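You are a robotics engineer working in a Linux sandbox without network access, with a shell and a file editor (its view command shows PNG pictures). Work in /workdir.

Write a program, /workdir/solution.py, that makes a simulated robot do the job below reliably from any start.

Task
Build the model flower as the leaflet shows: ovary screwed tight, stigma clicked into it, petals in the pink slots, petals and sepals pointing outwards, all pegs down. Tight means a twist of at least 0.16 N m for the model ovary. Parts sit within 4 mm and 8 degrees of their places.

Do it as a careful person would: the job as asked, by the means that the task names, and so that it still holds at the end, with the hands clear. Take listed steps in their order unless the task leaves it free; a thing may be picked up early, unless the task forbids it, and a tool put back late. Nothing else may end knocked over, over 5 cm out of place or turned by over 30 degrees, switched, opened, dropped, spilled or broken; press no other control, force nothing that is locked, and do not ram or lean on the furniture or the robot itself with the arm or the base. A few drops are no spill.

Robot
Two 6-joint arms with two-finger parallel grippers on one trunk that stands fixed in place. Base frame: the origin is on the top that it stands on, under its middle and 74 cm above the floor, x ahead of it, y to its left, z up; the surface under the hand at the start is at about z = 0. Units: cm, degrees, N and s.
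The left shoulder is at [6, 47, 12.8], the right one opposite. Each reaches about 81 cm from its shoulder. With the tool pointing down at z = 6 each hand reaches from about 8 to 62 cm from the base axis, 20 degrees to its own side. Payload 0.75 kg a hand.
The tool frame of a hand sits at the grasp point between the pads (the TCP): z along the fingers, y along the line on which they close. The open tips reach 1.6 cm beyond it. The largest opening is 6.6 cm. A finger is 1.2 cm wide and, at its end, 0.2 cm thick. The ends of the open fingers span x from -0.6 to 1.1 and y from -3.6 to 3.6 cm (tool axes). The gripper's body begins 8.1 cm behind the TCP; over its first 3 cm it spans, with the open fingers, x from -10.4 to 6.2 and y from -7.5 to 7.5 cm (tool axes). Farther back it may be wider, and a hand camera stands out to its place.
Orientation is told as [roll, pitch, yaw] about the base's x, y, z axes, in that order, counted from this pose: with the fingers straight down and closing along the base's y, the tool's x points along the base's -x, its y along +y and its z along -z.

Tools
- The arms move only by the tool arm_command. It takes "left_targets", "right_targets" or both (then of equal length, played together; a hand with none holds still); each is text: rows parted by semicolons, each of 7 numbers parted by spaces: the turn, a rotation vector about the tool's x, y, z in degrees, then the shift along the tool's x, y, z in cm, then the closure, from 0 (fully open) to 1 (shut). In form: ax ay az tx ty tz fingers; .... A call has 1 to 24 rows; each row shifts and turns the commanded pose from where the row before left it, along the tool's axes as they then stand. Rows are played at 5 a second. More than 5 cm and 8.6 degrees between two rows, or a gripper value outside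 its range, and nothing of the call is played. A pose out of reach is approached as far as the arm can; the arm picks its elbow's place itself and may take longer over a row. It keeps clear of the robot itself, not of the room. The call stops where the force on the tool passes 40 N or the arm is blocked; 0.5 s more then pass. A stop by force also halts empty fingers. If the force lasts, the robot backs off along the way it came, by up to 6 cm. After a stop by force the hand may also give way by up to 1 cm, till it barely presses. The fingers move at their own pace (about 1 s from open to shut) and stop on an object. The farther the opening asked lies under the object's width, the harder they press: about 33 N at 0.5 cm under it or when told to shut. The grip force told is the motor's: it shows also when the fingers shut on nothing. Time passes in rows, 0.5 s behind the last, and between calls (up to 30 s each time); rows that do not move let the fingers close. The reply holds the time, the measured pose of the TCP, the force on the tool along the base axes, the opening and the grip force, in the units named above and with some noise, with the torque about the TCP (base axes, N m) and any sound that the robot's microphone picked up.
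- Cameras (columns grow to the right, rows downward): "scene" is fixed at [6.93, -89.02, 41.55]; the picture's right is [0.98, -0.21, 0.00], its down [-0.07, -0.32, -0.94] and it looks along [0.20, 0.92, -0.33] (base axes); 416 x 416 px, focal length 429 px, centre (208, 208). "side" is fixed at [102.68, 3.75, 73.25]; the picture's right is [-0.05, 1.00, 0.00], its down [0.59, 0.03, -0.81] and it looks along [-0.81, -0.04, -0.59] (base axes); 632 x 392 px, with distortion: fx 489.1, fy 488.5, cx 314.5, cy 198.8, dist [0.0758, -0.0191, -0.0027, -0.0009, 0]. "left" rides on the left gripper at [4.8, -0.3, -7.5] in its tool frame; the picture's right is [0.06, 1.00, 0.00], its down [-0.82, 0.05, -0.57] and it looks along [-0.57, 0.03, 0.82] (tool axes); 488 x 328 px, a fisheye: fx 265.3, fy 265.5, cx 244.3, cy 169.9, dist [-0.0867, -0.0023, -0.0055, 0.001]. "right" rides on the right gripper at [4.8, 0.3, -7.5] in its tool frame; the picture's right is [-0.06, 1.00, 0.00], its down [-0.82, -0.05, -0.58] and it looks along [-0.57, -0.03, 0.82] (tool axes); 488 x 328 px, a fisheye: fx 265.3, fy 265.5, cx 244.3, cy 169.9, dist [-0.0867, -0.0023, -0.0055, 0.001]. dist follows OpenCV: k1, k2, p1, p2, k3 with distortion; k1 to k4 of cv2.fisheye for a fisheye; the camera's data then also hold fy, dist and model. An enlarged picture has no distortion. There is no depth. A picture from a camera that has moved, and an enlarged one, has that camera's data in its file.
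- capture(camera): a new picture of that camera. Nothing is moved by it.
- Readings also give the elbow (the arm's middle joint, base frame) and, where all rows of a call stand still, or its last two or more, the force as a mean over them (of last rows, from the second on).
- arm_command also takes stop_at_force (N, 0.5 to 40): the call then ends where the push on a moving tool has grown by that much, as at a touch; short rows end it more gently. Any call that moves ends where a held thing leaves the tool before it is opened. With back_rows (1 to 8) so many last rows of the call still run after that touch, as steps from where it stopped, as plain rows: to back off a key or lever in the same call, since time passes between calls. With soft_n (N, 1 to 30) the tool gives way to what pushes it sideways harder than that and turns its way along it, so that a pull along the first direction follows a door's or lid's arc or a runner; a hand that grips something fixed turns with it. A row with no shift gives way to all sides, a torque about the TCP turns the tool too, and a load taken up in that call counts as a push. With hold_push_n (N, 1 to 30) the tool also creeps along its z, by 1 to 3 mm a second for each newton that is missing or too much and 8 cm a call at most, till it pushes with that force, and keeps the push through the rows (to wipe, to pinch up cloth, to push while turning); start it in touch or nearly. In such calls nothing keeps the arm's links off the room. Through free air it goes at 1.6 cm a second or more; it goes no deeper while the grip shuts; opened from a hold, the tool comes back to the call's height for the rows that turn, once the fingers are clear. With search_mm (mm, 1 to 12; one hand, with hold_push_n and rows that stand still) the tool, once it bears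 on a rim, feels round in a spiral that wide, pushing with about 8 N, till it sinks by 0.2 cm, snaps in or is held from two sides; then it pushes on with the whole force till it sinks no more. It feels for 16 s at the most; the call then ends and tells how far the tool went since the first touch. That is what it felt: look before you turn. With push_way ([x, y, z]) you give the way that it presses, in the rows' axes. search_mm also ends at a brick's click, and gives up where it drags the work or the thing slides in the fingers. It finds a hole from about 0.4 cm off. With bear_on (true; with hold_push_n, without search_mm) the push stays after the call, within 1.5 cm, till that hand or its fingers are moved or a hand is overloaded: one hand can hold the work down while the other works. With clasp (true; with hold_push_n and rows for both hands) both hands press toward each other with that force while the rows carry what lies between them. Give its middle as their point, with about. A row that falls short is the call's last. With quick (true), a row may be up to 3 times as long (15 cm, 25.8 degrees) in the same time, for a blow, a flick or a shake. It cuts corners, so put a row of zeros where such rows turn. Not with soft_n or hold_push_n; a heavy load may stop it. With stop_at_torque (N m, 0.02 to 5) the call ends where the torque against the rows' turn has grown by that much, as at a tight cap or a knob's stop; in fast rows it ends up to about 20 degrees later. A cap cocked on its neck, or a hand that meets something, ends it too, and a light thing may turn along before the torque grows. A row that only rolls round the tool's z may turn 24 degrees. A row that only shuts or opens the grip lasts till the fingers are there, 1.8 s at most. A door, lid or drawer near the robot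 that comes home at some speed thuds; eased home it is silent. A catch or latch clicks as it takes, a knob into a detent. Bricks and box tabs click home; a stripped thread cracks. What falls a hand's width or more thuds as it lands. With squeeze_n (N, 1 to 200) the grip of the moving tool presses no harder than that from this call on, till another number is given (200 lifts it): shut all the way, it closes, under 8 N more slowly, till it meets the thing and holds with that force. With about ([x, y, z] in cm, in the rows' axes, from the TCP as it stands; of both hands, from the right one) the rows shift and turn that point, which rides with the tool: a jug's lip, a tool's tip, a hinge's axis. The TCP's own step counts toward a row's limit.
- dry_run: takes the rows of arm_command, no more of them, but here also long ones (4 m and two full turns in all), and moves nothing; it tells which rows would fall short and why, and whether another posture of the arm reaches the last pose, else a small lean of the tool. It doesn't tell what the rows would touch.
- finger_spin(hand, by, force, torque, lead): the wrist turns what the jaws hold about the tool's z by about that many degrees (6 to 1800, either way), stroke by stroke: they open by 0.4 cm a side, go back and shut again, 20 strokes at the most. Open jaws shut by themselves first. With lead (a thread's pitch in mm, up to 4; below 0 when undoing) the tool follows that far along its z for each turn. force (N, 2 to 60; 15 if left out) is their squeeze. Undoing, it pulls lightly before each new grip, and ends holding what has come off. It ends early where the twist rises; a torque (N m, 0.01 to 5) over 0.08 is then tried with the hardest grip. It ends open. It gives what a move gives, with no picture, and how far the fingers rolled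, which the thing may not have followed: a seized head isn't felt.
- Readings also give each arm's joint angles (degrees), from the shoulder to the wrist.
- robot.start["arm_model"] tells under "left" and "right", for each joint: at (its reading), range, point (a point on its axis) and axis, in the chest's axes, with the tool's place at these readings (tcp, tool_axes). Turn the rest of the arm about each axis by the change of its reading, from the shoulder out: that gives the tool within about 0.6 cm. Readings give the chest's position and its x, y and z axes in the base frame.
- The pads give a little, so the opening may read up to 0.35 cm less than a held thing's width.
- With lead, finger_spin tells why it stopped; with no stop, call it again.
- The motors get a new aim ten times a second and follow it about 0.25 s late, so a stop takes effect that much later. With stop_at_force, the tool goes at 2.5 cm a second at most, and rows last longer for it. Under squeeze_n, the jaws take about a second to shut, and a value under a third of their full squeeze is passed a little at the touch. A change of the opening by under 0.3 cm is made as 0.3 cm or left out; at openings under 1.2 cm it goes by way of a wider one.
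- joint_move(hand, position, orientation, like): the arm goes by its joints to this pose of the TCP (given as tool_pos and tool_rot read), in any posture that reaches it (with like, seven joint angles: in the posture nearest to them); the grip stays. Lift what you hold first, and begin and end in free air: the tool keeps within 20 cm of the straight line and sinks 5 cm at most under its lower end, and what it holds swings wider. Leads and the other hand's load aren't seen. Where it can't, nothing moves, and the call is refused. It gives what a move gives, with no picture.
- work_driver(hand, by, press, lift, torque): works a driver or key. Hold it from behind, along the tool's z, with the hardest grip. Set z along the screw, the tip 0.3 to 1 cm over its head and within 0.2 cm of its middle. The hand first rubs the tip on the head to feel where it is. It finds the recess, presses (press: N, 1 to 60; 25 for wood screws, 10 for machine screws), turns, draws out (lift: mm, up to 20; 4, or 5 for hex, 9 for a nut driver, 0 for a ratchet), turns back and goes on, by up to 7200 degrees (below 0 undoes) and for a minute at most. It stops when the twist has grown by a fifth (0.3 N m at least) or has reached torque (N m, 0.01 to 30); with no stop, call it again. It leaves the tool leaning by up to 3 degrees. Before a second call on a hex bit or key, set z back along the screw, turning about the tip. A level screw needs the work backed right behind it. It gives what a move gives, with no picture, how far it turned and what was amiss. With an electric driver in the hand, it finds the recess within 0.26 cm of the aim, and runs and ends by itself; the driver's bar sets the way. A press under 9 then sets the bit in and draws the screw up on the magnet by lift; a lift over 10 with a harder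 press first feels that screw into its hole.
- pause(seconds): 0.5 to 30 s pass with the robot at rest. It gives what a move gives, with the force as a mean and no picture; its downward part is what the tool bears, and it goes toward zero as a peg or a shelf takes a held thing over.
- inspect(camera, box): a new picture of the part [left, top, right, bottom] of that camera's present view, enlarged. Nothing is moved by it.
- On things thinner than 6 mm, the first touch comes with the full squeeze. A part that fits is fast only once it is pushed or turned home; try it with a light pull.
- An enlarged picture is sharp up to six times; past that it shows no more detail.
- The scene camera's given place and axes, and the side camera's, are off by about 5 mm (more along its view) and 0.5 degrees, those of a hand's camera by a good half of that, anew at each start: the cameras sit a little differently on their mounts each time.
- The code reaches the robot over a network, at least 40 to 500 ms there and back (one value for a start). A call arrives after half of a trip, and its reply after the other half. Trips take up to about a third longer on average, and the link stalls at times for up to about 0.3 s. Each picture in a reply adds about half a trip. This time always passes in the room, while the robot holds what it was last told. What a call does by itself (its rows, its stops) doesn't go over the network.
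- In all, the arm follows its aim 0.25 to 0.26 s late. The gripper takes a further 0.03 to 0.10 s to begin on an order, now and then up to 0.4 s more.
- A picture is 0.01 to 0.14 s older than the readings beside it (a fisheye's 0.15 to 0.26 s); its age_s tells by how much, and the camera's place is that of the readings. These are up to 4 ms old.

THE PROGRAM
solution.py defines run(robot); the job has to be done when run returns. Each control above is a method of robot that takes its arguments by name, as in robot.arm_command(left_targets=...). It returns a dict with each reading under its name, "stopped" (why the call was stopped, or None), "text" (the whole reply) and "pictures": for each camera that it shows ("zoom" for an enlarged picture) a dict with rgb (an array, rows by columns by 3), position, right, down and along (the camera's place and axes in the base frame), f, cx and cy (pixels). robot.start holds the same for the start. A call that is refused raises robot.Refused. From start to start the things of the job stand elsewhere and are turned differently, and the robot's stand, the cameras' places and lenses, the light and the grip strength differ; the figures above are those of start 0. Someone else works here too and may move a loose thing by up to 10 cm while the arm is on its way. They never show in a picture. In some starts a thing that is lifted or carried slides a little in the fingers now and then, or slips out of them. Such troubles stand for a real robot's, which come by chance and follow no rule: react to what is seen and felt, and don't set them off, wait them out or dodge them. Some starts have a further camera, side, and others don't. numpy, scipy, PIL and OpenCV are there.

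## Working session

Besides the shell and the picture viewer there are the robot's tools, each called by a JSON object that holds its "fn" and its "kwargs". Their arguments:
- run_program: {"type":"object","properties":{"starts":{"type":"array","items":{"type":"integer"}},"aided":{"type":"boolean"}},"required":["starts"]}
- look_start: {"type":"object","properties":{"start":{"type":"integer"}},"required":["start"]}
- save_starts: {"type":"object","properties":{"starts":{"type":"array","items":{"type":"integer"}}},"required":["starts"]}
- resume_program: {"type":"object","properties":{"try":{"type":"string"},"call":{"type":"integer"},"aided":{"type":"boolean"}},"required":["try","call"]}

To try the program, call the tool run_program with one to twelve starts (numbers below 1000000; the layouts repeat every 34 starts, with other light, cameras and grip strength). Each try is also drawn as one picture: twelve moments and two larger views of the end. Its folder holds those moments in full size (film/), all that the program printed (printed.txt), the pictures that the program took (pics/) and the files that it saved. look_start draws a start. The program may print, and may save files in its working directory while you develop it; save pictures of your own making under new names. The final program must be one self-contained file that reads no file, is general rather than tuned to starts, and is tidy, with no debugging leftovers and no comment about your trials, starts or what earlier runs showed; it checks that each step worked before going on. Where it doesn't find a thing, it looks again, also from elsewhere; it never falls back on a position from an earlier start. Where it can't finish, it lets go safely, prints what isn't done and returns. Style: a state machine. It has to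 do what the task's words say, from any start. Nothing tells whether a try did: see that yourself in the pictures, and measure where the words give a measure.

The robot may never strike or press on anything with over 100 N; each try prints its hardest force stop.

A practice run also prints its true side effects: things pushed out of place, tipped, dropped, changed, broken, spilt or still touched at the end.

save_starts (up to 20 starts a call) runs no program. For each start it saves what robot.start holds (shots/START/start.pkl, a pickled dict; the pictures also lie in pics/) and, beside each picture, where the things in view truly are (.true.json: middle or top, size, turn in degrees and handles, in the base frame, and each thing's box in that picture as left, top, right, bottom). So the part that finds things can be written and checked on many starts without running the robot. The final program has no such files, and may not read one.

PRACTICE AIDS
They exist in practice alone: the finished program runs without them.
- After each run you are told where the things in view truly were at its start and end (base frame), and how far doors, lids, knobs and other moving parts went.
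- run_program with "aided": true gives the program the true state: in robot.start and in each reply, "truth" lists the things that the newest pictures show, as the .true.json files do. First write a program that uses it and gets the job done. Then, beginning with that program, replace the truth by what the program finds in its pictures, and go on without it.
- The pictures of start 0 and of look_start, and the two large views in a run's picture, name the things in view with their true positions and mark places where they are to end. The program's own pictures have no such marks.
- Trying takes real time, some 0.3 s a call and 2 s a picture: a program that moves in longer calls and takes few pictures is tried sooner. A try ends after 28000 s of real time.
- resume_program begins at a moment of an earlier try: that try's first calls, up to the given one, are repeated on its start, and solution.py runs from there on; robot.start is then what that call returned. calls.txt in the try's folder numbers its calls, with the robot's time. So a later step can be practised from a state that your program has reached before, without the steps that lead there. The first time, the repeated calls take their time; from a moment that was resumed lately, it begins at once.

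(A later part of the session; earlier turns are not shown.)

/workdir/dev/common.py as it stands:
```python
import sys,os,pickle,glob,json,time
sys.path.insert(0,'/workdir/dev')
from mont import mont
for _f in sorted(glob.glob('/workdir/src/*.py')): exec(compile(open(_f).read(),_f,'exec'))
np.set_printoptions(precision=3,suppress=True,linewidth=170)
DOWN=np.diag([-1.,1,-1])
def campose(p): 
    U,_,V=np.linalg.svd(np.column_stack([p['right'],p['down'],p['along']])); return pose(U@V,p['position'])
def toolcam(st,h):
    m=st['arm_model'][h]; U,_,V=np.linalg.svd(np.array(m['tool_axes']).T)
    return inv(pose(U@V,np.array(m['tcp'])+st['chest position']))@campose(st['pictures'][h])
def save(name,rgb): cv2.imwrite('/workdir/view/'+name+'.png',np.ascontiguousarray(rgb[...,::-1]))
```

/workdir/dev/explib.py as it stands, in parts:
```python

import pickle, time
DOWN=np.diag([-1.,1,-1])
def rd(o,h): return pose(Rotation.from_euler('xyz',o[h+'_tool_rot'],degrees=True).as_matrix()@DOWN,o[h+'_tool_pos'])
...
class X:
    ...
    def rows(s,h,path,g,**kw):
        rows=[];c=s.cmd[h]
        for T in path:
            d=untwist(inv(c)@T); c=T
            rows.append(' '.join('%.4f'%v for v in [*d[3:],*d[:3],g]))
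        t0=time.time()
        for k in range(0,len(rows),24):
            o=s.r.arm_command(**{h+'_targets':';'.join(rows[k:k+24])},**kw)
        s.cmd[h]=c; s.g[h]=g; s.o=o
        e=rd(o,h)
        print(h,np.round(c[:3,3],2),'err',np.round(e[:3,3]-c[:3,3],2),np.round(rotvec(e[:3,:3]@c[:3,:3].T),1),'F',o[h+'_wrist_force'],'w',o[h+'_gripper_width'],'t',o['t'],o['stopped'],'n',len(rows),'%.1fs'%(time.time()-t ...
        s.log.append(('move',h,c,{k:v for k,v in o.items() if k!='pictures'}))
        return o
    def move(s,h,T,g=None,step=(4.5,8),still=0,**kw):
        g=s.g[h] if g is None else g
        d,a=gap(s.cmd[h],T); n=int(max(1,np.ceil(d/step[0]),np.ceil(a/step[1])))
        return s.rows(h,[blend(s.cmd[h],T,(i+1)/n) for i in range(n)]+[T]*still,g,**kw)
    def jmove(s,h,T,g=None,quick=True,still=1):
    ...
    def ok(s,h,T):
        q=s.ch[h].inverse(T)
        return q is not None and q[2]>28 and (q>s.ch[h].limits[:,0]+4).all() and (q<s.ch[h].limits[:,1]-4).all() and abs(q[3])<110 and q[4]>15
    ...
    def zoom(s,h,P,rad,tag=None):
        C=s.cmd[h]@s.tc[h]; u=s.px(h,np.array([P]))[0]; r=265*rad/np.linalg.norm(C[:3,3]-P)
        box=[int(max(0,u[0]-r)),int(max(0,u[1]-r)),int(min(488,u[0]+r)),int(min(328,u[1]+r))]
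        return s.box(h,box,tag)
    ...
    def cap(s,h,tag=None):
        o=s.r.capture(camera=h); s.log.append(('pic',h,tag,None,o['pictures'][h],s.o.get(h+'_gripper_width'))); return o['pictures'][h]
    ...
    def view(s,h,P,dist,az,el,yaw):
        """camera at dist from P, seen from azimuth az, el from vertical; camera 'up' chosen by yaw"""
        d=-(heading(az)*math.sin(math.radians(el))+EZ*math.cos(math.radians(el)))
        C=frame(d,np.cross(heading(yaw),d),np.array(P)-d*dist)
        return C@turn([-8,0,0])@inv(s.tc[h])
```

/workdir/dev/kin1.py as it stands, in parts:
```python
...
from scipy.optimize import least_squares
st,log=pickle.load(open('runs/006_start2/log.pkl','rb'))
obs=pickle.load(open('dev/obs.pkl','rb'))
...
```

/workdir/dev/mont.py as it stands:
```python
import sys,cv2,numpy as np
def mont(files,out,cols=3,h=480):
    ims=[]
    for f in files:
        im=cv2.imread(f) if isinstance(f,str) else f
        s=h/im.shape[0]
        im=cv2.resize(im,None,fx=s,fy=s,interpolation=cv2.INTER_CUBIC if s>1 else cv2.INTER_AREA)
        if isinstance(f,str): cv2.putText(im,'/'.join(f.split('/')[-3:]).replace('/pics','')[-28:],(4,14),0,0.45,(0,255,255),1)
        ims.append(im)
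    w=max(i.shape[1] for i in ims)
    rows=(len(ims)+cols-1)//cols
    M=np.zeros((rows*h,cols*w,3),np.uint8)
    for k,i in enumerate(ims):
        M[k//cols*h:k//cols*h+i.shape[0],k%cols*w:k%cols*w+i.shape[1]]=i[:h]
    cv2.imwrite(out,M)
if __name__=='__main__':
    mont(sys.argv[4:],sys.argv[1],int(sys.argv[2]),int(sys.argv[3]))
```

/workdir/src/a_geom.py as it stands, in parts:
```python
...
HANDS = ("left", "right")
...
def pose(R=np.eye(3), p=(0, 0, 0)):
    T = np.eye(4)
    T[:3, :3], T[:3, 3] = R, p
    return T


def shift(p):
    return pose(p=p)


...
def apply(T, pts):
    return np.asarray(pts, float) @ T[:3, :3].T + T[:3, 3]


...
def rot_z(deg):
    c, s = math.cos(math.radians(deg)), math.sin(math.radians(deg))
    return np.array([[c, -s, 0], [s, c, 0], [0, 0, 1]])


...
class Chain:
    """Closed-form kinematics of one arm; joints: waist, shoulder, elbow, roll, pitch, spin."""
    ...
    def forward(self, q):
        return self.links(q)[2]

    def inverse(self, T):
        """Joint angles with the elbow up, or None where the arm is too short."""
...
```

```bash
cd /workdir
python3 - <<'E'
import sys; sys.path.insert(0,'dev')
from common import *
st=pickle.load(open('shots/2/start.pkl','rb')); p=st['pictures']['side']; C=campose(p)
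K=np.array([[p['f'],0,p['cx']],[0,p['fy'],p['cy']],[0,0,1]])
for u,z in (((360,318),.6),((298,126),3.0),((338,128),0),((430,200),0)):
    n=cv2.undistortPoints(np.array([[u]],float),K,np.array(p['dist']))[0,0]; d=C[:3,:3]@[*n,1]; print(C[:3,3]+d*(z-C[2,3])/d[2])
E
cat > dev/e2.py <<'E'
GP=np.array([[x,y,z] for z in (-8.1,-14) for x in (-10.4,0,6.2) for y in (-7.5,7.5)]+[[0,y,1.6] for y in (-3.6,3.6)]+[[0,y,-4] for y in(-6.5,6.5)]+[[6,0,-6.5]])
def run(robot):
    x=X(robot); rng=np.random.default_rng(1)
    S=np.array([28.3,1.1,11.])
    def free(h,T):
        P=apply(T,GP); s=x.ch[h].shoulder
        return x.ok(h,T) and P[:,2].min()>7 and not ((P[:,0]>37)&(P[:,2]<11.5)&(P[:,1]<0)).any() and not ((np.linalg.norm(P[:,:2]-S[:2],axis=1)<13)&(P[:,2]<15)).any() and not ((P[:,0]>45)&(P[:,2]<28)&(np.abs(P[:,1])<30)).any() and np.linalg.norm(P[:,:2]-s[:2],axis=1).min()>15
    def go(h,T):
        ch=x.ch[h]; qa=ch.inverse(x.cmd[h]); qb=ch.inverse(T)
        if not all(free(h,ch.forward(qa+(qb-qa)*t)) for t in np.linspace(0.1,0.9,12)):
            for A in (x.cmd[h],T):
                for up in (9,6,3):
                    if x.ok(h,shift([0,0,up])@A): x.jmove(h,shift([0,0,up])@A,still=0); break
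        x.jmove(h,T,still=2)
    park={'left':pose(DOWN,[22,36,26]),'right':pose(DOWN,[22,-36,26])}
    x.jmove('left',park['left'])
    jobs=[('right','sepal20',[18,-28.6,1.2],4.5),('right','stigma',[7.6,-30.5,.6],4.5),('right','sepal90',[45.7,-41.2,1.5],4.5),('right','stamen',[42.0,-39.2,5],6),
          ('left','petal',[27.5,19.9,3.2],6),('left','ovary',[40.5,21,3.0],4.5)]
    for h,tag,P,rad in jobs:
        poses=[]
        for az,el in [(0,0)]+[(a,e) for a in range(0,360,60) for e in ((35,) if a%120 else (62,))]:
            cand=[]
            for e in (el,el-10,el-20):
                for dist in (16,19,22,26,30):
                    for yaw in range(0,360,30):
                        T=x.view(h,P,dist,az+(0 if tag!='petal' else 30),max(e,0.01),yaw)
                        if T[2,2]<-0.3 and free(h,T): cand.append((dist+(el-e)+3*T[2,2]+abs(x.ch[h].inverse(T)[5]-40)/60,T))
            if cand: poses.append(min(cand,key=lambda c:c[0])[1])
        poses.sort(key=lambda T:x.ch[h].inverse(T)[5])
        for T in poses:
            go(h,T); x.zoom(h,P,rad,tag)
            if T is poses[0]: x.cap(h,tag+'w')
        if tag in('stamen','ovary'): go(h,park[h])
    # the right gripper seen by the left camera
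    G=np.array([25,-3,22.])
    T=x.view('left',G+[0,0,4],26,100,70,280); print(x.ok('left',T))
    for yaw in range(0,360,30):
        T=x.view('left',G+[0,0,4],28,100,78,yaw)
        if x.ok('left',T) and T[2,2]<-0.4: break
    x.jmove('left',T)
    for a in (10,55,100,-35,-80):
        x.jmove('right',pose(rot_z(a)@DOWN,G),0.5,still=2); x.log.append(('other',rd(x.o,'right'),x.o['right_gripper_width'])); x.zoom('left',G+[0,0,6],12,'grip'); x.zoom('left',G+[0,0,2],5.5,'tips')
    x.save()
E
cat src/a_geom.py dev/explib.py dev/e2.py > solution.py; sed -i 's/^        print(h,np.round(c\[:3,3\],2)/        if VERB: print(h,np.round(c[:3,3],2)/' dev/explib.py solution.py; sed -i 's/^import pickle, time$/import pickle, time\nVERB=False/' dev/explib.py solution.py
```

```text
[ 11.823 -34.822   0.6  ]
[43.312 21.221  3.   ]
[53.722 13.742  0.   ]
[ 52.782 -24.34   -0.   ]
```

```bash
cd /workdir; sed -i 's/\[7.6,-30.5,.6\],4.5/[11.8,-34.5,.6],5.5/; s/\[40.5,21,3.0\],4.5/[42.8,21,3.0],5/; s/(P\[:,0\]>45)/(P[:,0]>49)/' dev/e2.py; cat src/a_geom.py dev/explib.py dev/e2.py > solution.py
```

```text
(no output)
```

{"fn": "run_program", "kwargs": {"starts": [2]}}

```text
start 2: the program ran to its end; ended at 190 s after 161 calls; force stops 0; side effects: none; picture: runs/007_start2/film.png
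truly, at the start (base frame, cm): flower model stand middle [28.3, 1.1, 6.3], turned -132.0 degrees; model petal middle [27.5, 37.1, 2.8], turned -90.0 degrees; model sepal middle [27.3, -18.6, 2.0], turned -92.0 degrees; model stamen middle [42.7, -19.2, 4.8], turned -92.0 degrees; model petal middle [27.5, 28.5, 2.8], turned -90.0 degrees; model sepal middle [27.2, -23.6, 2.0], turned -92.0 degrees; model stamen middle [42.6, -24.2, 4.8], turned -92.0 degrees; model petal middle [27.5, 19.9, 2.8], turned -90.0 degrees; model sepal middle [18.0, -28.6, 0.9], turned 179.0 degrees; model stamen middle [42.4, -29.2, 4.8], turned -92.0 degrees; model petal middle [38.5, 37.1, 2.8], turned -90.0 degrees; model sepal middle [26.8, -33.6, 2.0], turned -92.0 degrees; model stamen middle [42.2, -34.2, 4.8], turned -92.0 degrees; model petal middle [38.5, 28.5, 2.8], turned -90.0 degrees; model sepal middle [45.7, -41.2, 1.5], turned 88.0 degrees; model stamen middle [42.0, -39.2, 4.8], turned -92.0 degrees
truly, at the end (base frame, cm): flower model stand middle [22.1, 3.0, 6.3], turned -132.0 degrees; model petal middle [27.5, 37.1, 2.8], turned -90.0 degrees; model sepal middle [27.3, -18.6, 2.0], turned -92.0 degrees; model stamen middle [42.7, -19.2, 4.8], turned -92.0 degrees; model petal middle [27.5, 28.5, 2.8], turned -90.0 degrees; model sepal middle [27.2, -23.6, 2.0], turned -92.0 degrees; model stamen middle [42.6, -24.2, 4.8], turned -92.0 degrees; model petal middle [27.5, 19.9, 2.8], turned -90.0 degrees; model sepal middle [18.0, -28.6, 0.9], turned 179.0 degrees; model stamen middle [42.4, -29.2, 4.8], turned -92.0 degrees; model petal middle [38.5, 37.1, 2.8], turned -90.0 degrees; model sepal middle [26.8, -33.6, 2.0], turned -92.0 degrees; model stamen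 middle [42.2, -34.2, 4.8], turned -92.0 degrees; model petal middle [38.5, 28.5, 2.8], turned -90.0 degrees; model sepal middle [45.7, -41.2, 1.5], turned 88.0 degrees; model stamen middle [42.0, -39.2, 4.8], turned -92.0 degrees
True
```

```bash
cd /workdir; cat > dev/showlog.py <<'E'
from common import *
st,log=pickle.load(open(sys.argv[1]+'/log.pkl','rb'))
tags=sys.argv[5:]; ims=[]
for i,l in enumerate(log):
    if l[0]=='pic' and l[2] in tags:
        im=np.ascontiguousarray(l[4]['rgb'][...,::-1]); cv2.putText(im,f'{i} {l[2]}',(4,16),0,0.55,(0,255,255),1); ims.append(im)
mont(ims,'view/'+sys.argv[2]+'.png',int(sys.argv[3]),int(sys.argv[4]))
E
python3 dev/showlog.py runs/007_start2 a 5 380 sepal20 sepal90 petal; python3 dev/showlog.py runs/007_start2 b 5 380 stigma ovary stamen;  python3 dev/showlog.py runs/007_start2 c 4 400 grip tips
```

```text
(no output)
```

View /workdir/view/a.png

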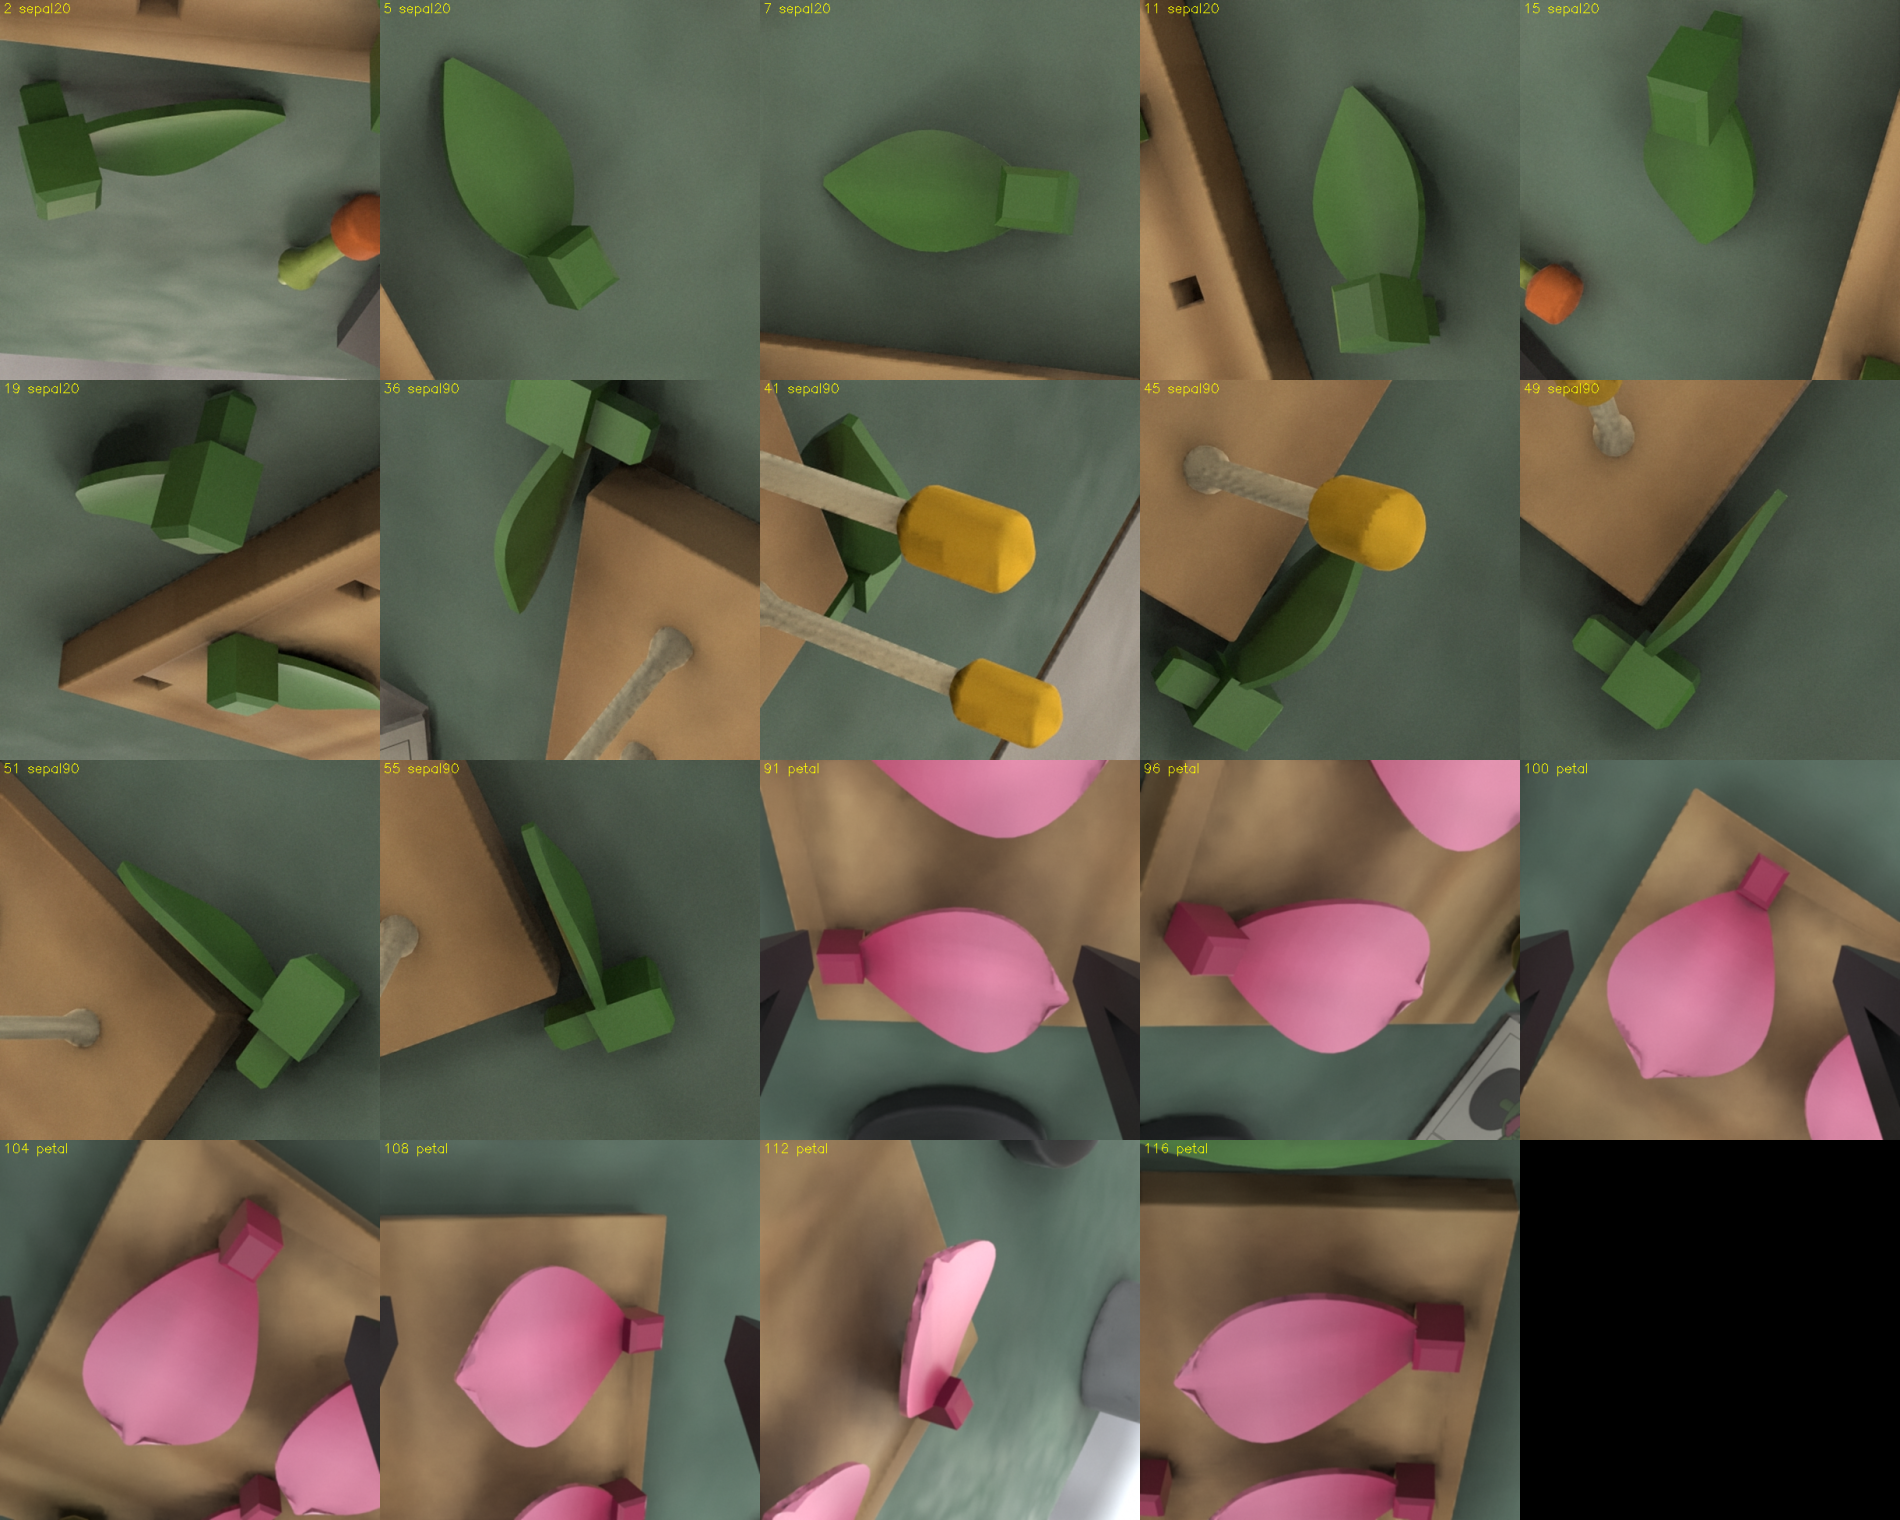

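View /workdir/view/b.png

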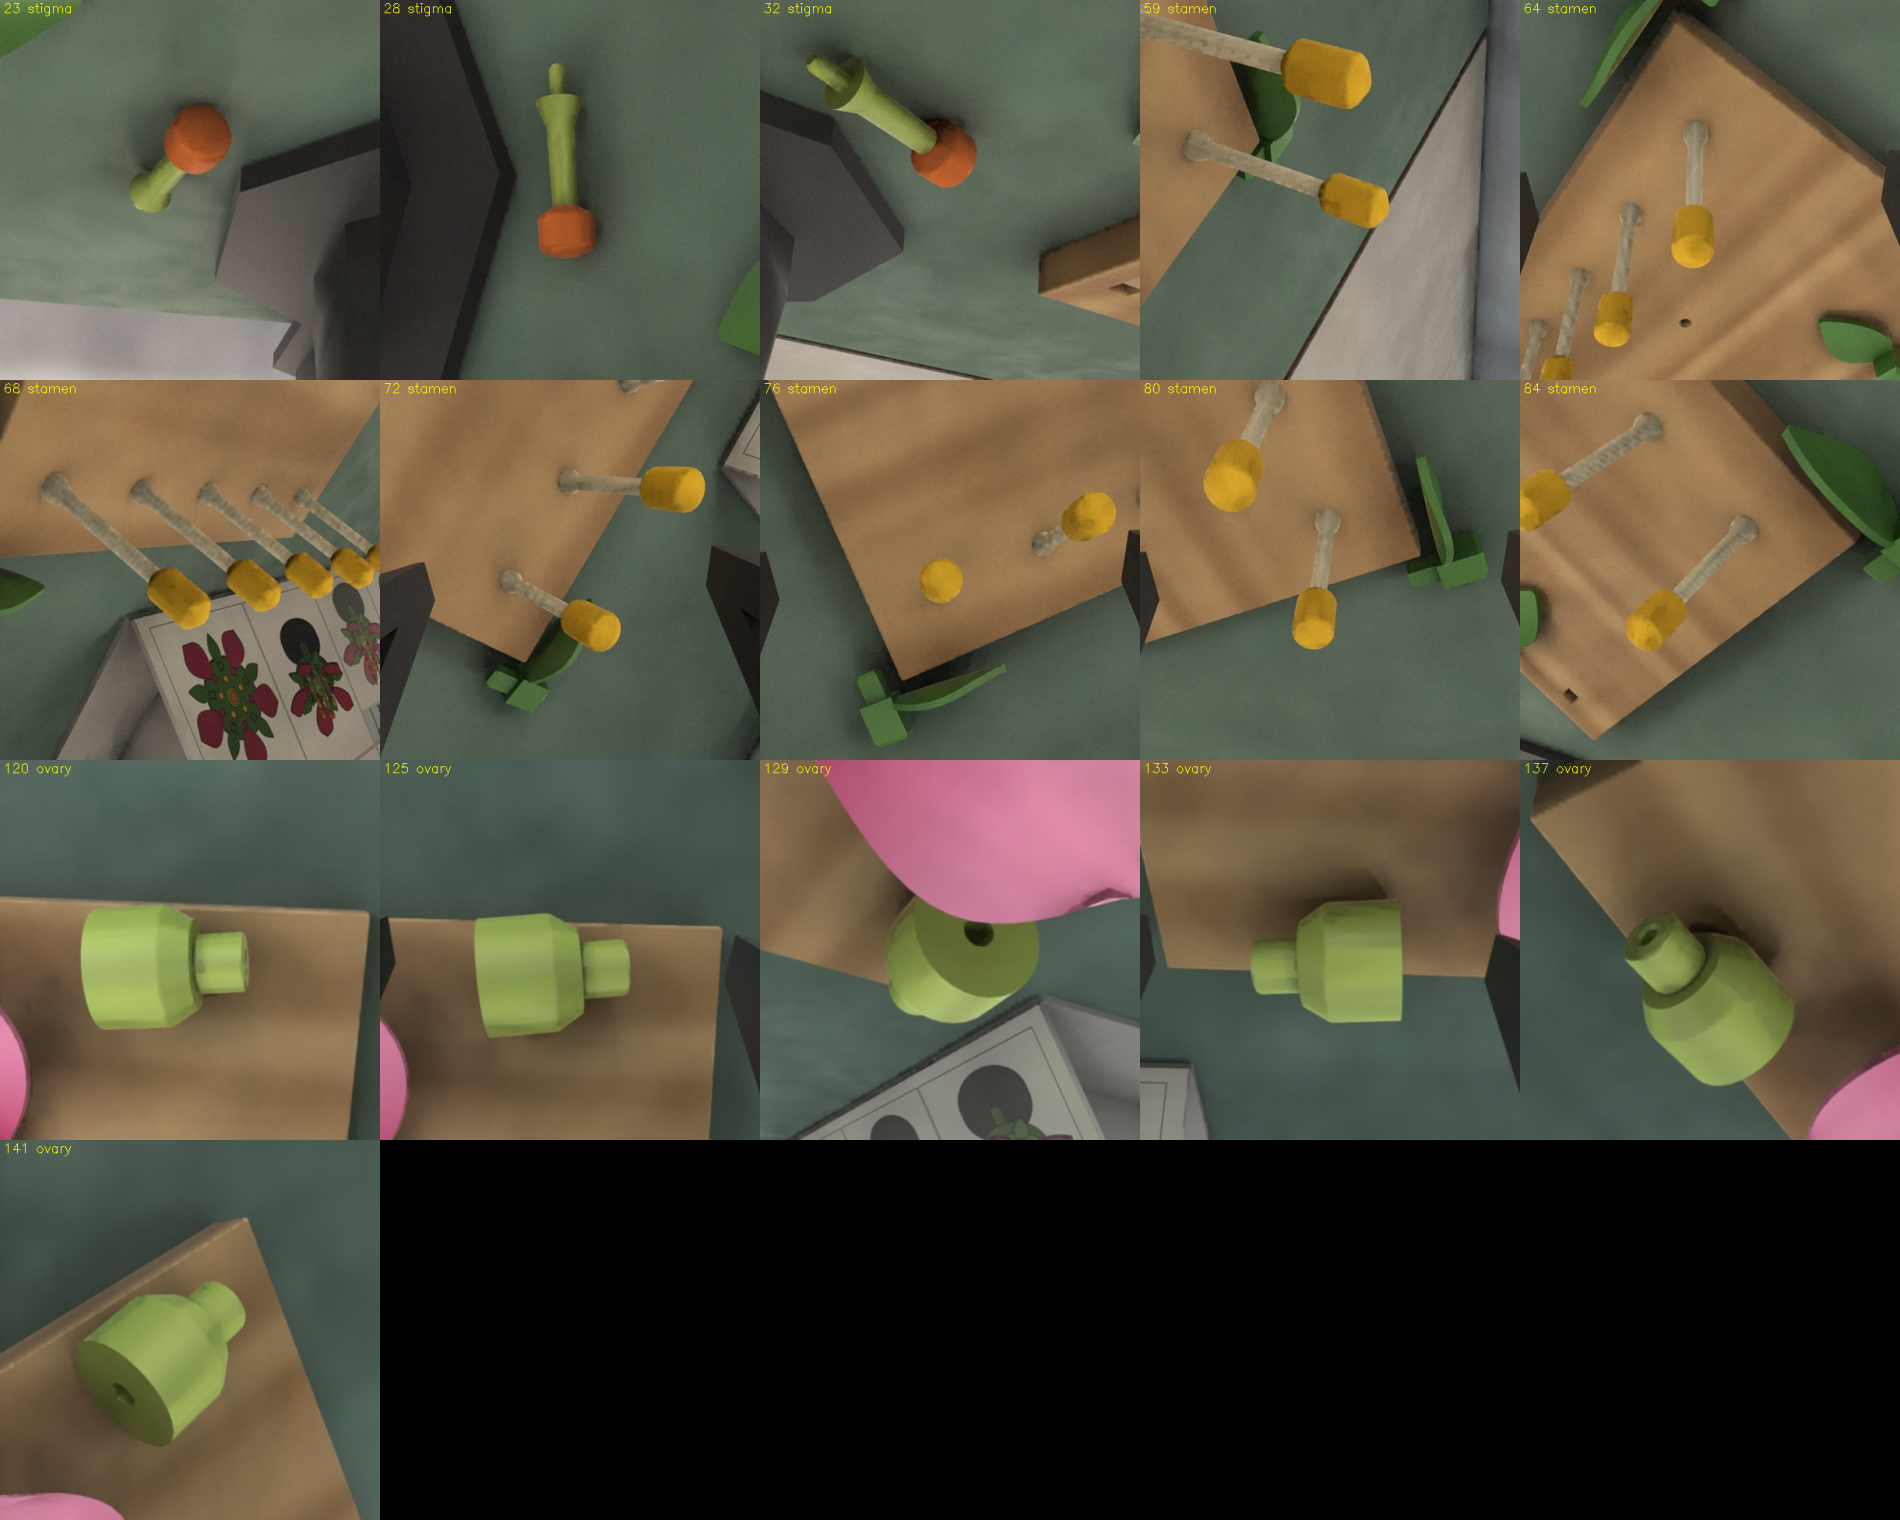

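View /workdir/view/c.png

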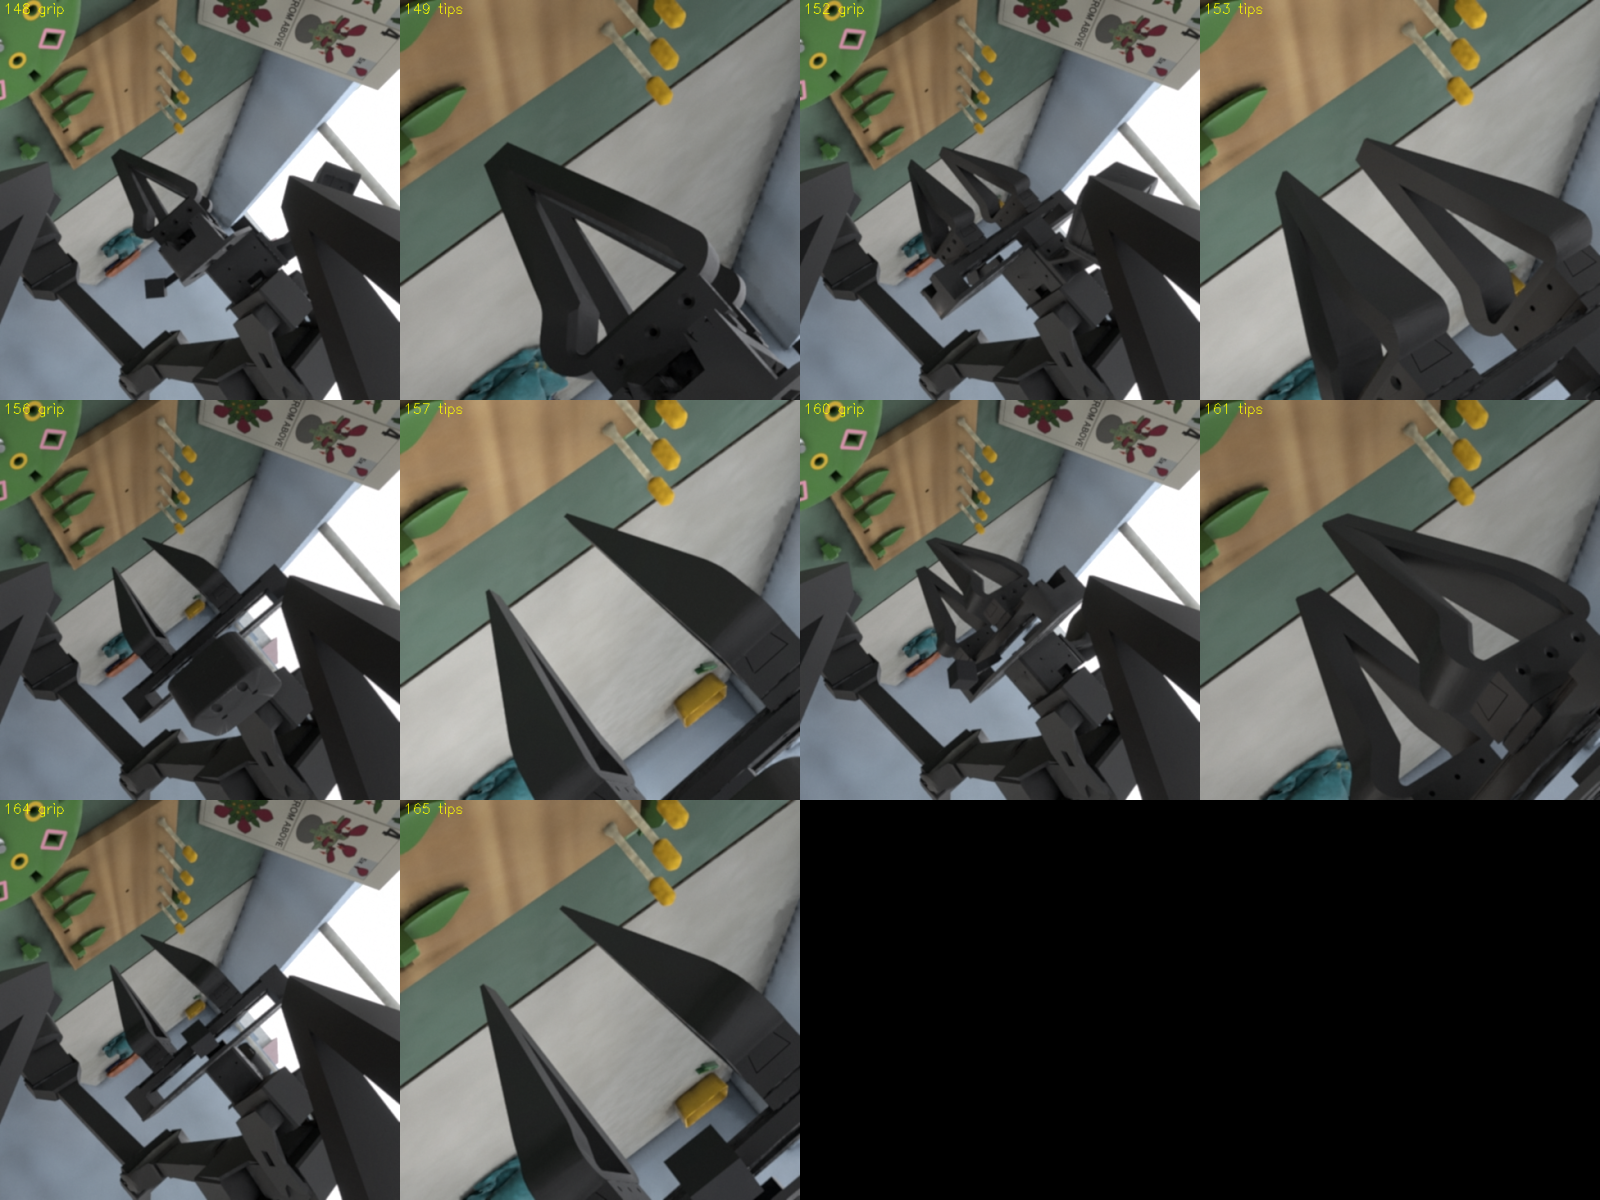

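```bash
cd /workdir
cat > dev/fr1.py <<'E'
from common import *
from scipy.spatial.transform import Rotation
def rd(o,h): return pose(Rotation.from_euler('xyz',o[h+'_tool_rot'],degrees=True).as_matrix()@DOWN,o[h+'_tool_pos'])
for run in ('006_start2','006_start10','007_start2'):
  st,log=pickle.load(open(f'runs/{run}/log.pkl','rb'))
  for h in HANDS:
    ch=Chain(h,st); prev=None; R=[]
    for i,l in enumerate(log):
        if l[0]=='move' and l[1]==h:
            qc=ch.inverse(l[2]); q=ch.inverse(rd(l[3],h))
            if q is None: continue
            if prev is not None:
                R.append((qc-prev,q-qc))
                if run=='006_start2' and h=='right' and len(R)>21: print(np.round(qc-prev,2),np.round(q-qc,2),l[3][h+'_wrist_force'],l[3]['t'])
            prev=qc
    R=np.array(R); print(run,h)
    for sg in (1,-1): print('  dir',sg,' '.join('%5.2f+-%.2f'%(R[R[:,0,j]*sg>3,1,j].mean(),R[R[:,0,j]*sg>3,1,j].std()) for j in range(6)))
E
python3 dev/fr1.py
```

```text
006_start2 left
  dir 1  0.11+-0.17 -0.19+-0.24 -0.26+-0.27 -0.45+-0.15 -0.05+-0.31 -0.20+-0.30
  dir -1  0.17+-0.24  0.76+-0.40  0.35+-0.44 -0.26+-0.15  0.28+-0.16  0.02+-0.28
[ -8.41  30.03 -33.6   14.65  36.39 -91.94] [ 0.36 -0.3   0.55 -0.52 -0.03  0.41] [-3.2, -7.6, -2.8] 48.0
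[-0.1   0.11 -0.19  0.    0.08 -0.1 ] [ 0.42 -0.11  0.49 -0.43 -0.11  0.38] [-3.3, -7.0, -3.2] 49.2
[-0.1   0.11 -0.2   0.    0.08 -0.1 ] [ 0.5  -0.07  0.42 -0.43 -0.08  0.36] [-3.8, -8.2, -2.3] 50.1
[-0.1   0.11 -0.2   0.    0.08 -0.1 ] [ 0.44 -0.1   0.42 -0.43 -0.06  0.3 ] [-3.3, -8.3, -2.3] 51.0
[-0.1   0.11 -0.2   0.    0.08 -0.1 ] [ 0.39 -0.18  0.59 -0.43 -0.15  0.25] [-3.2, -6.8, -2.0] 52.0
[ 0.1  -0.11  0.2   0.   -0.08  0.1 ] [ 0.31  0.03  0.12 -0.47  0.2   0.17] [-1.9, -6.9, -3.1] 52.9
[ 0.1  -0.11  0.2   0.   -0.08  0.1 ] [ 0.19  0.15 -0.09 -0.43  0.2   0.05] [0.2, -0.8, -0.9] 53.8
[ 0.1  -0.11  0.2   0.   -0.08  0.1 ] [ 0.08  0.26 -0.27 -0.43  0.26 -0.06] [-0.5, -1.8, 0.5] 54.7
[ 0.1  -0.11  0.19  0.   -0.08  0.1 ] [-0.02  0.34 -0.38 -0.45  0.07 -0.16] [1.3, 4.2, 2.6] 55.7
[ 0.    0.03 -0.24  0.    0.21  0.  ] [-0.01  0.37 -0.21 -0.49 -0.04 -0.15] [1.2, 0.6, 0.3] 56.6
[ 0.    0.03 -0.24  0.    0.21  0.  ] [-0.03  0.32  0.11 -0.43 -0.16 -0.17] [-1.0, -1.1, -1.5] 57.5
[ 0.    0.03 -0.25  0.    0.22  0.  ] [ 0.02  0.31  0.3  -0.45 -0.04 -0.13] [-2.6, -3.9, -2.0] 58.4
[ 0.    0.03 -0.25  0.    0.22  0.  ] [-0.    0.28  0.19 -0.41  0.01 -0.15] [-3.1, -6.7, -2.1] 59.3
[ 0.   -0.03  0.25  0.   -0.22  0.  ] [ 0.    0.34 -0.13 -0.41  0.27 -0.14] [-2.9, -5.4, -2.4] 60.3
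[ 0.   -0.03  0.25  0.   -0.22  0.  ] [ 0.03  0.34 -0.33 -0.47  0.35 -0.12] [-1.6, -2.9, -2.1] 61.2
[ 0.   -0.03  0.24  0.   -0.21  0.  ] [ 0.01  0.29 -0.39 -0.45  0.14 -0.13] [0.8, 3.3, 1.4] 62.1
[ 0.   -0.03  0.24  0.   -0.21  0.  ] [ 0.01  0.42 -0.58 -0.45  0.19 -0.14] [2.0, 4.1, 1.6] 63.0
[0. 0. 0. 0. 0. 0.] [ 0.07  0.43 -0.07 -0.49 -0.23 -0.08] [1.8, 4.6, 2.7] 69.5
[0. 0. 0. 0. 0. 0.] [ 0.06  0.4  -0.02 -0.49 -0.25 -0.08] [1.8, 5.1, 2.7] 70.5
[0. 0. 0. 0. 0. 0.] [ 0.02  0.41 -0.16 -0.3   0.5  -0.1 ] [-2.6, -7.2, -1.6] 72.0
[0. 0. 0. 0. 0. 0.] [ 0.03  0.44 -0.24 -0.3   0.54 -0.1 ] [-2.2, -5.6, -2.3] 73.0
[0. 0. 0. 0. 0. 0.] [ 0.05  0.43 -0.21 -0.39 -0.05 -0.09] [0.8, 3.3, 1.9] 74.4
[0. 0. 0. 0. 0. 0.] [ 0.05  0.43 -0.21 -0.39 -0.05 -0.09] [1.2, 3.1, 1.7] 75.3
[-33.64 -65.48  62.6    0.     2.88 -33.64] [-0.38 -0.06  0.3   0.47 -0.79 -0.32] [1.5, 3.1, 2.1] 77.8
006_start2 right
  dir 1  0.08+-0.14 -0.26+-0.23 -0.14+-0.38 -0.40+-0.13 -0.16+-0.16 -0.26+-0.35
  dir -1  0.18+-0.26  0.92+-0.49  0.57+-0.42 -0.24+-0.18  0.02+-0.29  0.05+-0.36
006_start10 left
  dir 1 -0.06+-0.28 -0.57+-0.56  0.12+-0.46 -0.45+-0.16 -0.31+-0.41 -0.13+-0.33
  dir -1  0.16+-0.15  0.57+-0.31  1.00+-1.02 -0.32+-0.09 -0.01+-0.34  0.19+-0.34
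006_start10 right
  dir 1  0.21+-0.31 -0.19+-0.34 -0.44+-0.52 -0.42+-0.08  0.01+-0.50 -0.23+-0.38
  dir -1  0.16+-0.23  0.96+-0.55  0.49+-0.82 -0.41+-0.26  0.40+-0.37  0.17+-0.39
007_start2 left
  dir 1 -0.09+-0.31 -0.43+-0.31 -0.51+-0.30  0.09+-0.50 -0.39+-0.31 -0.55+-0.44
  dir -1 -0.03+-0.12  0.64+-0.39  0.78+-0.47  0.37+-0.75  0.26+-0.28  0.47+-0.65
007_start2 right
  dir 1 -0.27+-0.35 -0.29+-0.19 -0.25+-0.23  0.30+-0.46 -0.50+-0.32 -0.62+-0.51
  dir -1  0.00+-0.24  0.64+-0.30  0.98+-0.30  0.79+-0.59  0.11+-0.30  0.32+-0.45
```

```bash
cd /workdir; cat > dev/e3.py <<'E'
def run(robot):
    np.set_printoptions(precision=2,suppress=True,linewidth=170,floatmode='fixed',sign=' ')
    x=X(robot); rng=np.random.default_rng(1); h='right'; ch=x.ch[h]
    x.jmove('left',pose(DOWN,[22,36,26]))
    T=pose(DOWN,[26,-4,18.])
    def show(tag,o,G=None):
        M=rd(o,h); G=x.cmd[h] if G is None else G
        print('%-6s'%tag,'%.1f'%o['t'],'p',M[:3,3]-G[:3,3],'q-cmd',ch.inverse(M)-ch.inverse(x.cmd[h]),'q-goal',ch.inverse(M)-ch.inverse(G),o[h+'_wrist_force'])
    x.jmove(h,shift([0,0,4])@T)
    show('arr',x.move(h,T))
    for i in range(6): show('zero',x.move(h,T))
    show('z24',x.move(h,T,still=20))
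    for i in range(3): show('pause',robot.pause(seconds=1))
    for i in range(2): show('zero',x.move(h,T))
    for g in (.3,.6,.6,.3): show('grip',x.move(h,T,g))
    for k in range(3):
        G=shift(rng.uniform(-.3,.3,3)-[0,0,.5*k])@T
        for i in range(5):
            o=x.move(h,shift(G[:3,3]-rd(x.o,h)[:3,3])@x.cmd[h]); show('int%d'%k,o,G)
    for k in range(3):
        G=shift(rng.uniform(-.3,.3,3)-[0,0,.5*k])@T; qg=ch.inverse(G)
        for i in range(4):
            q=ch.inverse(rd(x.o,h)); qc=ch.inverse(x.cmd[h]); d=qg-q
            lo=np.array([-.15,-.3,-.3,-.3,-.3,-.3]); hi=np.array([.25,.6,.6,.3,.3,.3])
            e=np.where(np.abs(d)<0.06,(lo+hi)/2,np.where(d>0,lo,hi))
            o=x.move(h,ch.forward(qg-e)); show('jnt%d'%k,o,G)
    for k in range(4):
        G=shift(rng.uniform(-.3,.3,3)-[0,0,.5*k])@T; qg=ch.inverse(G)
        A=np.array([.5,.9,.9,.7,.7,.7])*(1 if k%2 else -1)
        o=x.rows(h,[ch.forward(qg+A*a) for a in (1,1,-.8,-.8,.6,.6,-.4,-.4,0)],.3); show('dith',o,G)
    for k in range(6):
        G=shift(rng.uniform(-.3,.3,3))@T; qg=ch.inverse(G)
        A=np.array([.8,-1.4,-1.4,1,1,1])*(1 if k<3 else -1)
        o=x.rows(h,[ch.forward(qg+A*a) for a in (1,1,.5,0)],.3); show('side',o,G)
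E
cat src/a_geom.py dev/explib.py dev/e3.py > solution.py
```

```text
(no output)
```

{"fn": "run_program", "kwargs": {"starts": [5]}}

```text
start 5: the program ran to its end; ended at 63 s after 56 calls; force stops 0; side effects: none; picture: runs/008_start5/film.png
truly, at the start (base frame, cm): flower model stand middle [29.7, 0.1, 6.3], turned 29.0 degrees; model petal middle [24.8, 37.9, 2.8], turned -87.0 degrees; model sepal middle [26.7, -21.4, 2.0], turned -82.0 degrees; model stamen middle [42.0, -19.2, 4.8], turned -82.0 degrees; model petal middle [25.3, 29.3, 2.8], turned -87.0 degrees; model sepal middle [27.4, -26.3, 2.0], turned -82.0 degrees; model stamen middle [42.7, -24.1, 4.8], turned -82.0 degrees; model petal middle [25.8, 20.7, 2.8], turned -87.0 degrees; model sepal middle [28.1, -31.3, 2.0], turned -82.0 degrees; model stamen middle [43.4, -29.1, 4.8], turned -82.0 degrees; model petal middle [35.8, 38.5, 2.8], turned -87.0 degrees; model sepal middle [12.0, -29.2, 0.9], turned -152.0 degrees; model stamen middle [44.1, -34.0, 4.8], turned -82.0 degrees; model petal middle [36.3, 29.9, 2.8], turned -87.0 degrees; model sepal middle [29.5, -41.2, 2.0], turned -82.0 degrees; model stamen middle [44.8, -39.0, 4.8], turned -82.0 degrees
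truly, at the end (base frame, cm): flower model stand middle [29.7, 0.1, 6.3], turned 29.0 degrees; model petal middle [24.8, 37.9, 2.8], turned -87.0 degrees; model sepal middle [26.7, -21.4, 2.0], turned -82.0 degrees; model stamen middle [42.0, -19.2, 4.8], turned -82.0 degrees; model petal middle [25.3, 29.3, 2.8], turned -87.0 degrees; model sepal middle [27.4, -26.3, 2.0], turned -82.0 degrees; model stamen middle [42.7, -24.1, 4.8], turned -82.0 degrees; model petal middle [25.8, 20.7, 2.8], turned -87.0 degrees; model sepal middle [28.1, -31.3, 2.0], turned -82.0 degrees; model stamen middle [43.4, -29.1, 4.8], turned -82.0 degrees; model petal middle [35.8, 38.5, 2.8], turned -87.0 degrees; model sepal middle [12.0, -29.2, 0.9], turned -152.0 degrees; model stamen middle [44.1, -34.0, 4.8], turned -82.0 degrees; model petal middle [36.3, 29.9, 2.8], turned -87.0 degrees; model sepal middle [29.5, -41.2, 2.0], turned -82.0 degrees; model stamen middle [44.8, -39.0, 4.8], turned -82.0 degrees
[-0.01  0.25  0.11] q-cmd [ 0.40  0.99 -1.13 -0.05  0.61  0.65] q-goal [ 0.15  0.39 -0.83 -0.05  0.31  0.35] [2.5, 5.2, 1.7]
jnt1   39.9 p [ 0.00  0.25  0.10] q-cmd [ 0.39  1.00 -1.13 -0.05  0.59  0.64] q-goal [ 0.14  0.40 -0.83 -0.05  0.29  0.34] [1.7, 4.5, 1.4]
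jnt1   40.7 p [ 0.00  0.24  0.09] q-cmd [ 0.39  0.98 -1.08 -0.05  0.56  0.64] q-goal [ 0.14  0.38 -0.78 -0.05  0.26  0.34] [1.5, 4.8, 1.9]
jnt1   41.5 p [ 0.01  0.23  0.08] q-cmd [ 0.37  0.97 -1.04 -0.05  0.54  0.62] q-goal [ 0.12  0.37 -0.74 -0.05  0.24  0.32] [2.3, 5.2, 1.5]
jnt2   42.3 p [ 0.04  0.28 -0.40] q-cmd [ 0.35  1.58 -1.08  0.01  0.55  0.49] q-goal [ 0.10  0.98 -0.78  0.01  0.25  0.19] [3.3, 6.9, 1.6]
jnt2   43.1 p [ 0.05  0.30 -0.37] q-cmd [ 0.37  1.52 -1.05 -0.04  0.44  0.42] q-goal [ 0.12  0.92 -0.75 -0.04  0.14  0.12] [2.8, 7.1, 0.4]
jnt2   43.9 p [ 0.06  0.28 -0.37] q-cmd [ 0.34  1.49 -1.00 -0.04  0.42  0.40] q-goal [ 0.09  0.89 -0.70 -0.04  0.12  0.10] [2.8, 6.4, 1.1]
jnt2   44.7 p [ 0.06  0.27 -0.37] q-cmd [ 0.34  1.47 -0.97 -0.04  0.41  0.39] q-goal [ 0.09  0.87 -0.67 -0.04  0.11  0.09] [1.4, 6.1, 1.5]
dith   47.1 p [ 0.05 -0.01 -0.46] q-cmd [ 0.03  0.75 -0.30 -0.19  0.45  0.12] q-goal [ 0.03  0.75 -0.30 -0.19  0.45  0.12] [0.8, 0.4, -0.6]
dith   49.6 p [ 0.10  0.08 -0.43] q-cmd [ 0.02  0.63 -0.18 -0.21  0.00  0.12] q-goal [ 0.02  0.63 -0.18 -0.21  0.00  0.12] [1.6, 3.9, 0.6]
dith   52.0 p [ 0.06 -0.03 -0.20] q-cmd [-0.03  0.39 -0.23 -0.12  0.33 -0.13] q-goal [-0.03  0.39 -0.23 -0.12  0.33 -0.13] [-0.8, -1.8, -0.4]
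dith   54.4 p [ 0.12  0.13 -0.32] q-cmd [ 0.10  0.70 -0.49 -0.39  0.16  0.12] q-goal [ 0.10  0.70 -0.49 -0.39  0.16  0.12] [1.6, 1.9, -0.5]
side   55.8 p [-0.14  0.39  0.08] q-cmd [ 0.30  0.46 -0.87  0.13  0.14  0.20] q-goal [ 0.30  0.46 -0.87  0.13  0.14  0.20] [0.3, 2.8, 1.3]
side   57.1 p [-0.17  0.30  0.53] q-cmd [ 0.43  0.15 -1.24 -0.24  0.66  0.33] q-goal [ 0.43  0.15 -1.24 -0.24  0.66  0.33] [-0.2, 1.1, 2.4]
side   58.5 p [-0.17  0.36  0.10] q-cmd [ 0.35  0.52 -1.02  0.04  0.41  0.26] q-goal [ 0.35  0.52 -1.02  0.04  0.41  0.26] [2.5, 3.8, 1.5]
side   59.9 p [ 0.36 -0.21 -1.19] q-cmd [-0.38  1.39  0.09 -0.31  0.36 -0.48] q-goal [-0.38  1.39  0.09 -0.31  0.36 -0.48] [-0.6, 0.0, -2.9]
side   61.3 p [ 0.41 -0.26 -1.09] q-cmd [-0.45  1.18  0.24 -0.33  0.20 -0.55] q-goal [-0.45  1.18  0.24 -0.33  0.20 -0.55] [0.0, 0.4, -3.3]
side   62.7 p [ 0.37 -0.18 -0.88] q-cmd [-0.29  1.41 -0.53 -0.50  0.88 -0.40] q-goal [-0.29  1.41 -0.53 -0.50  0.88 -0.40] [-0.8, -1.5, -2.3]
```

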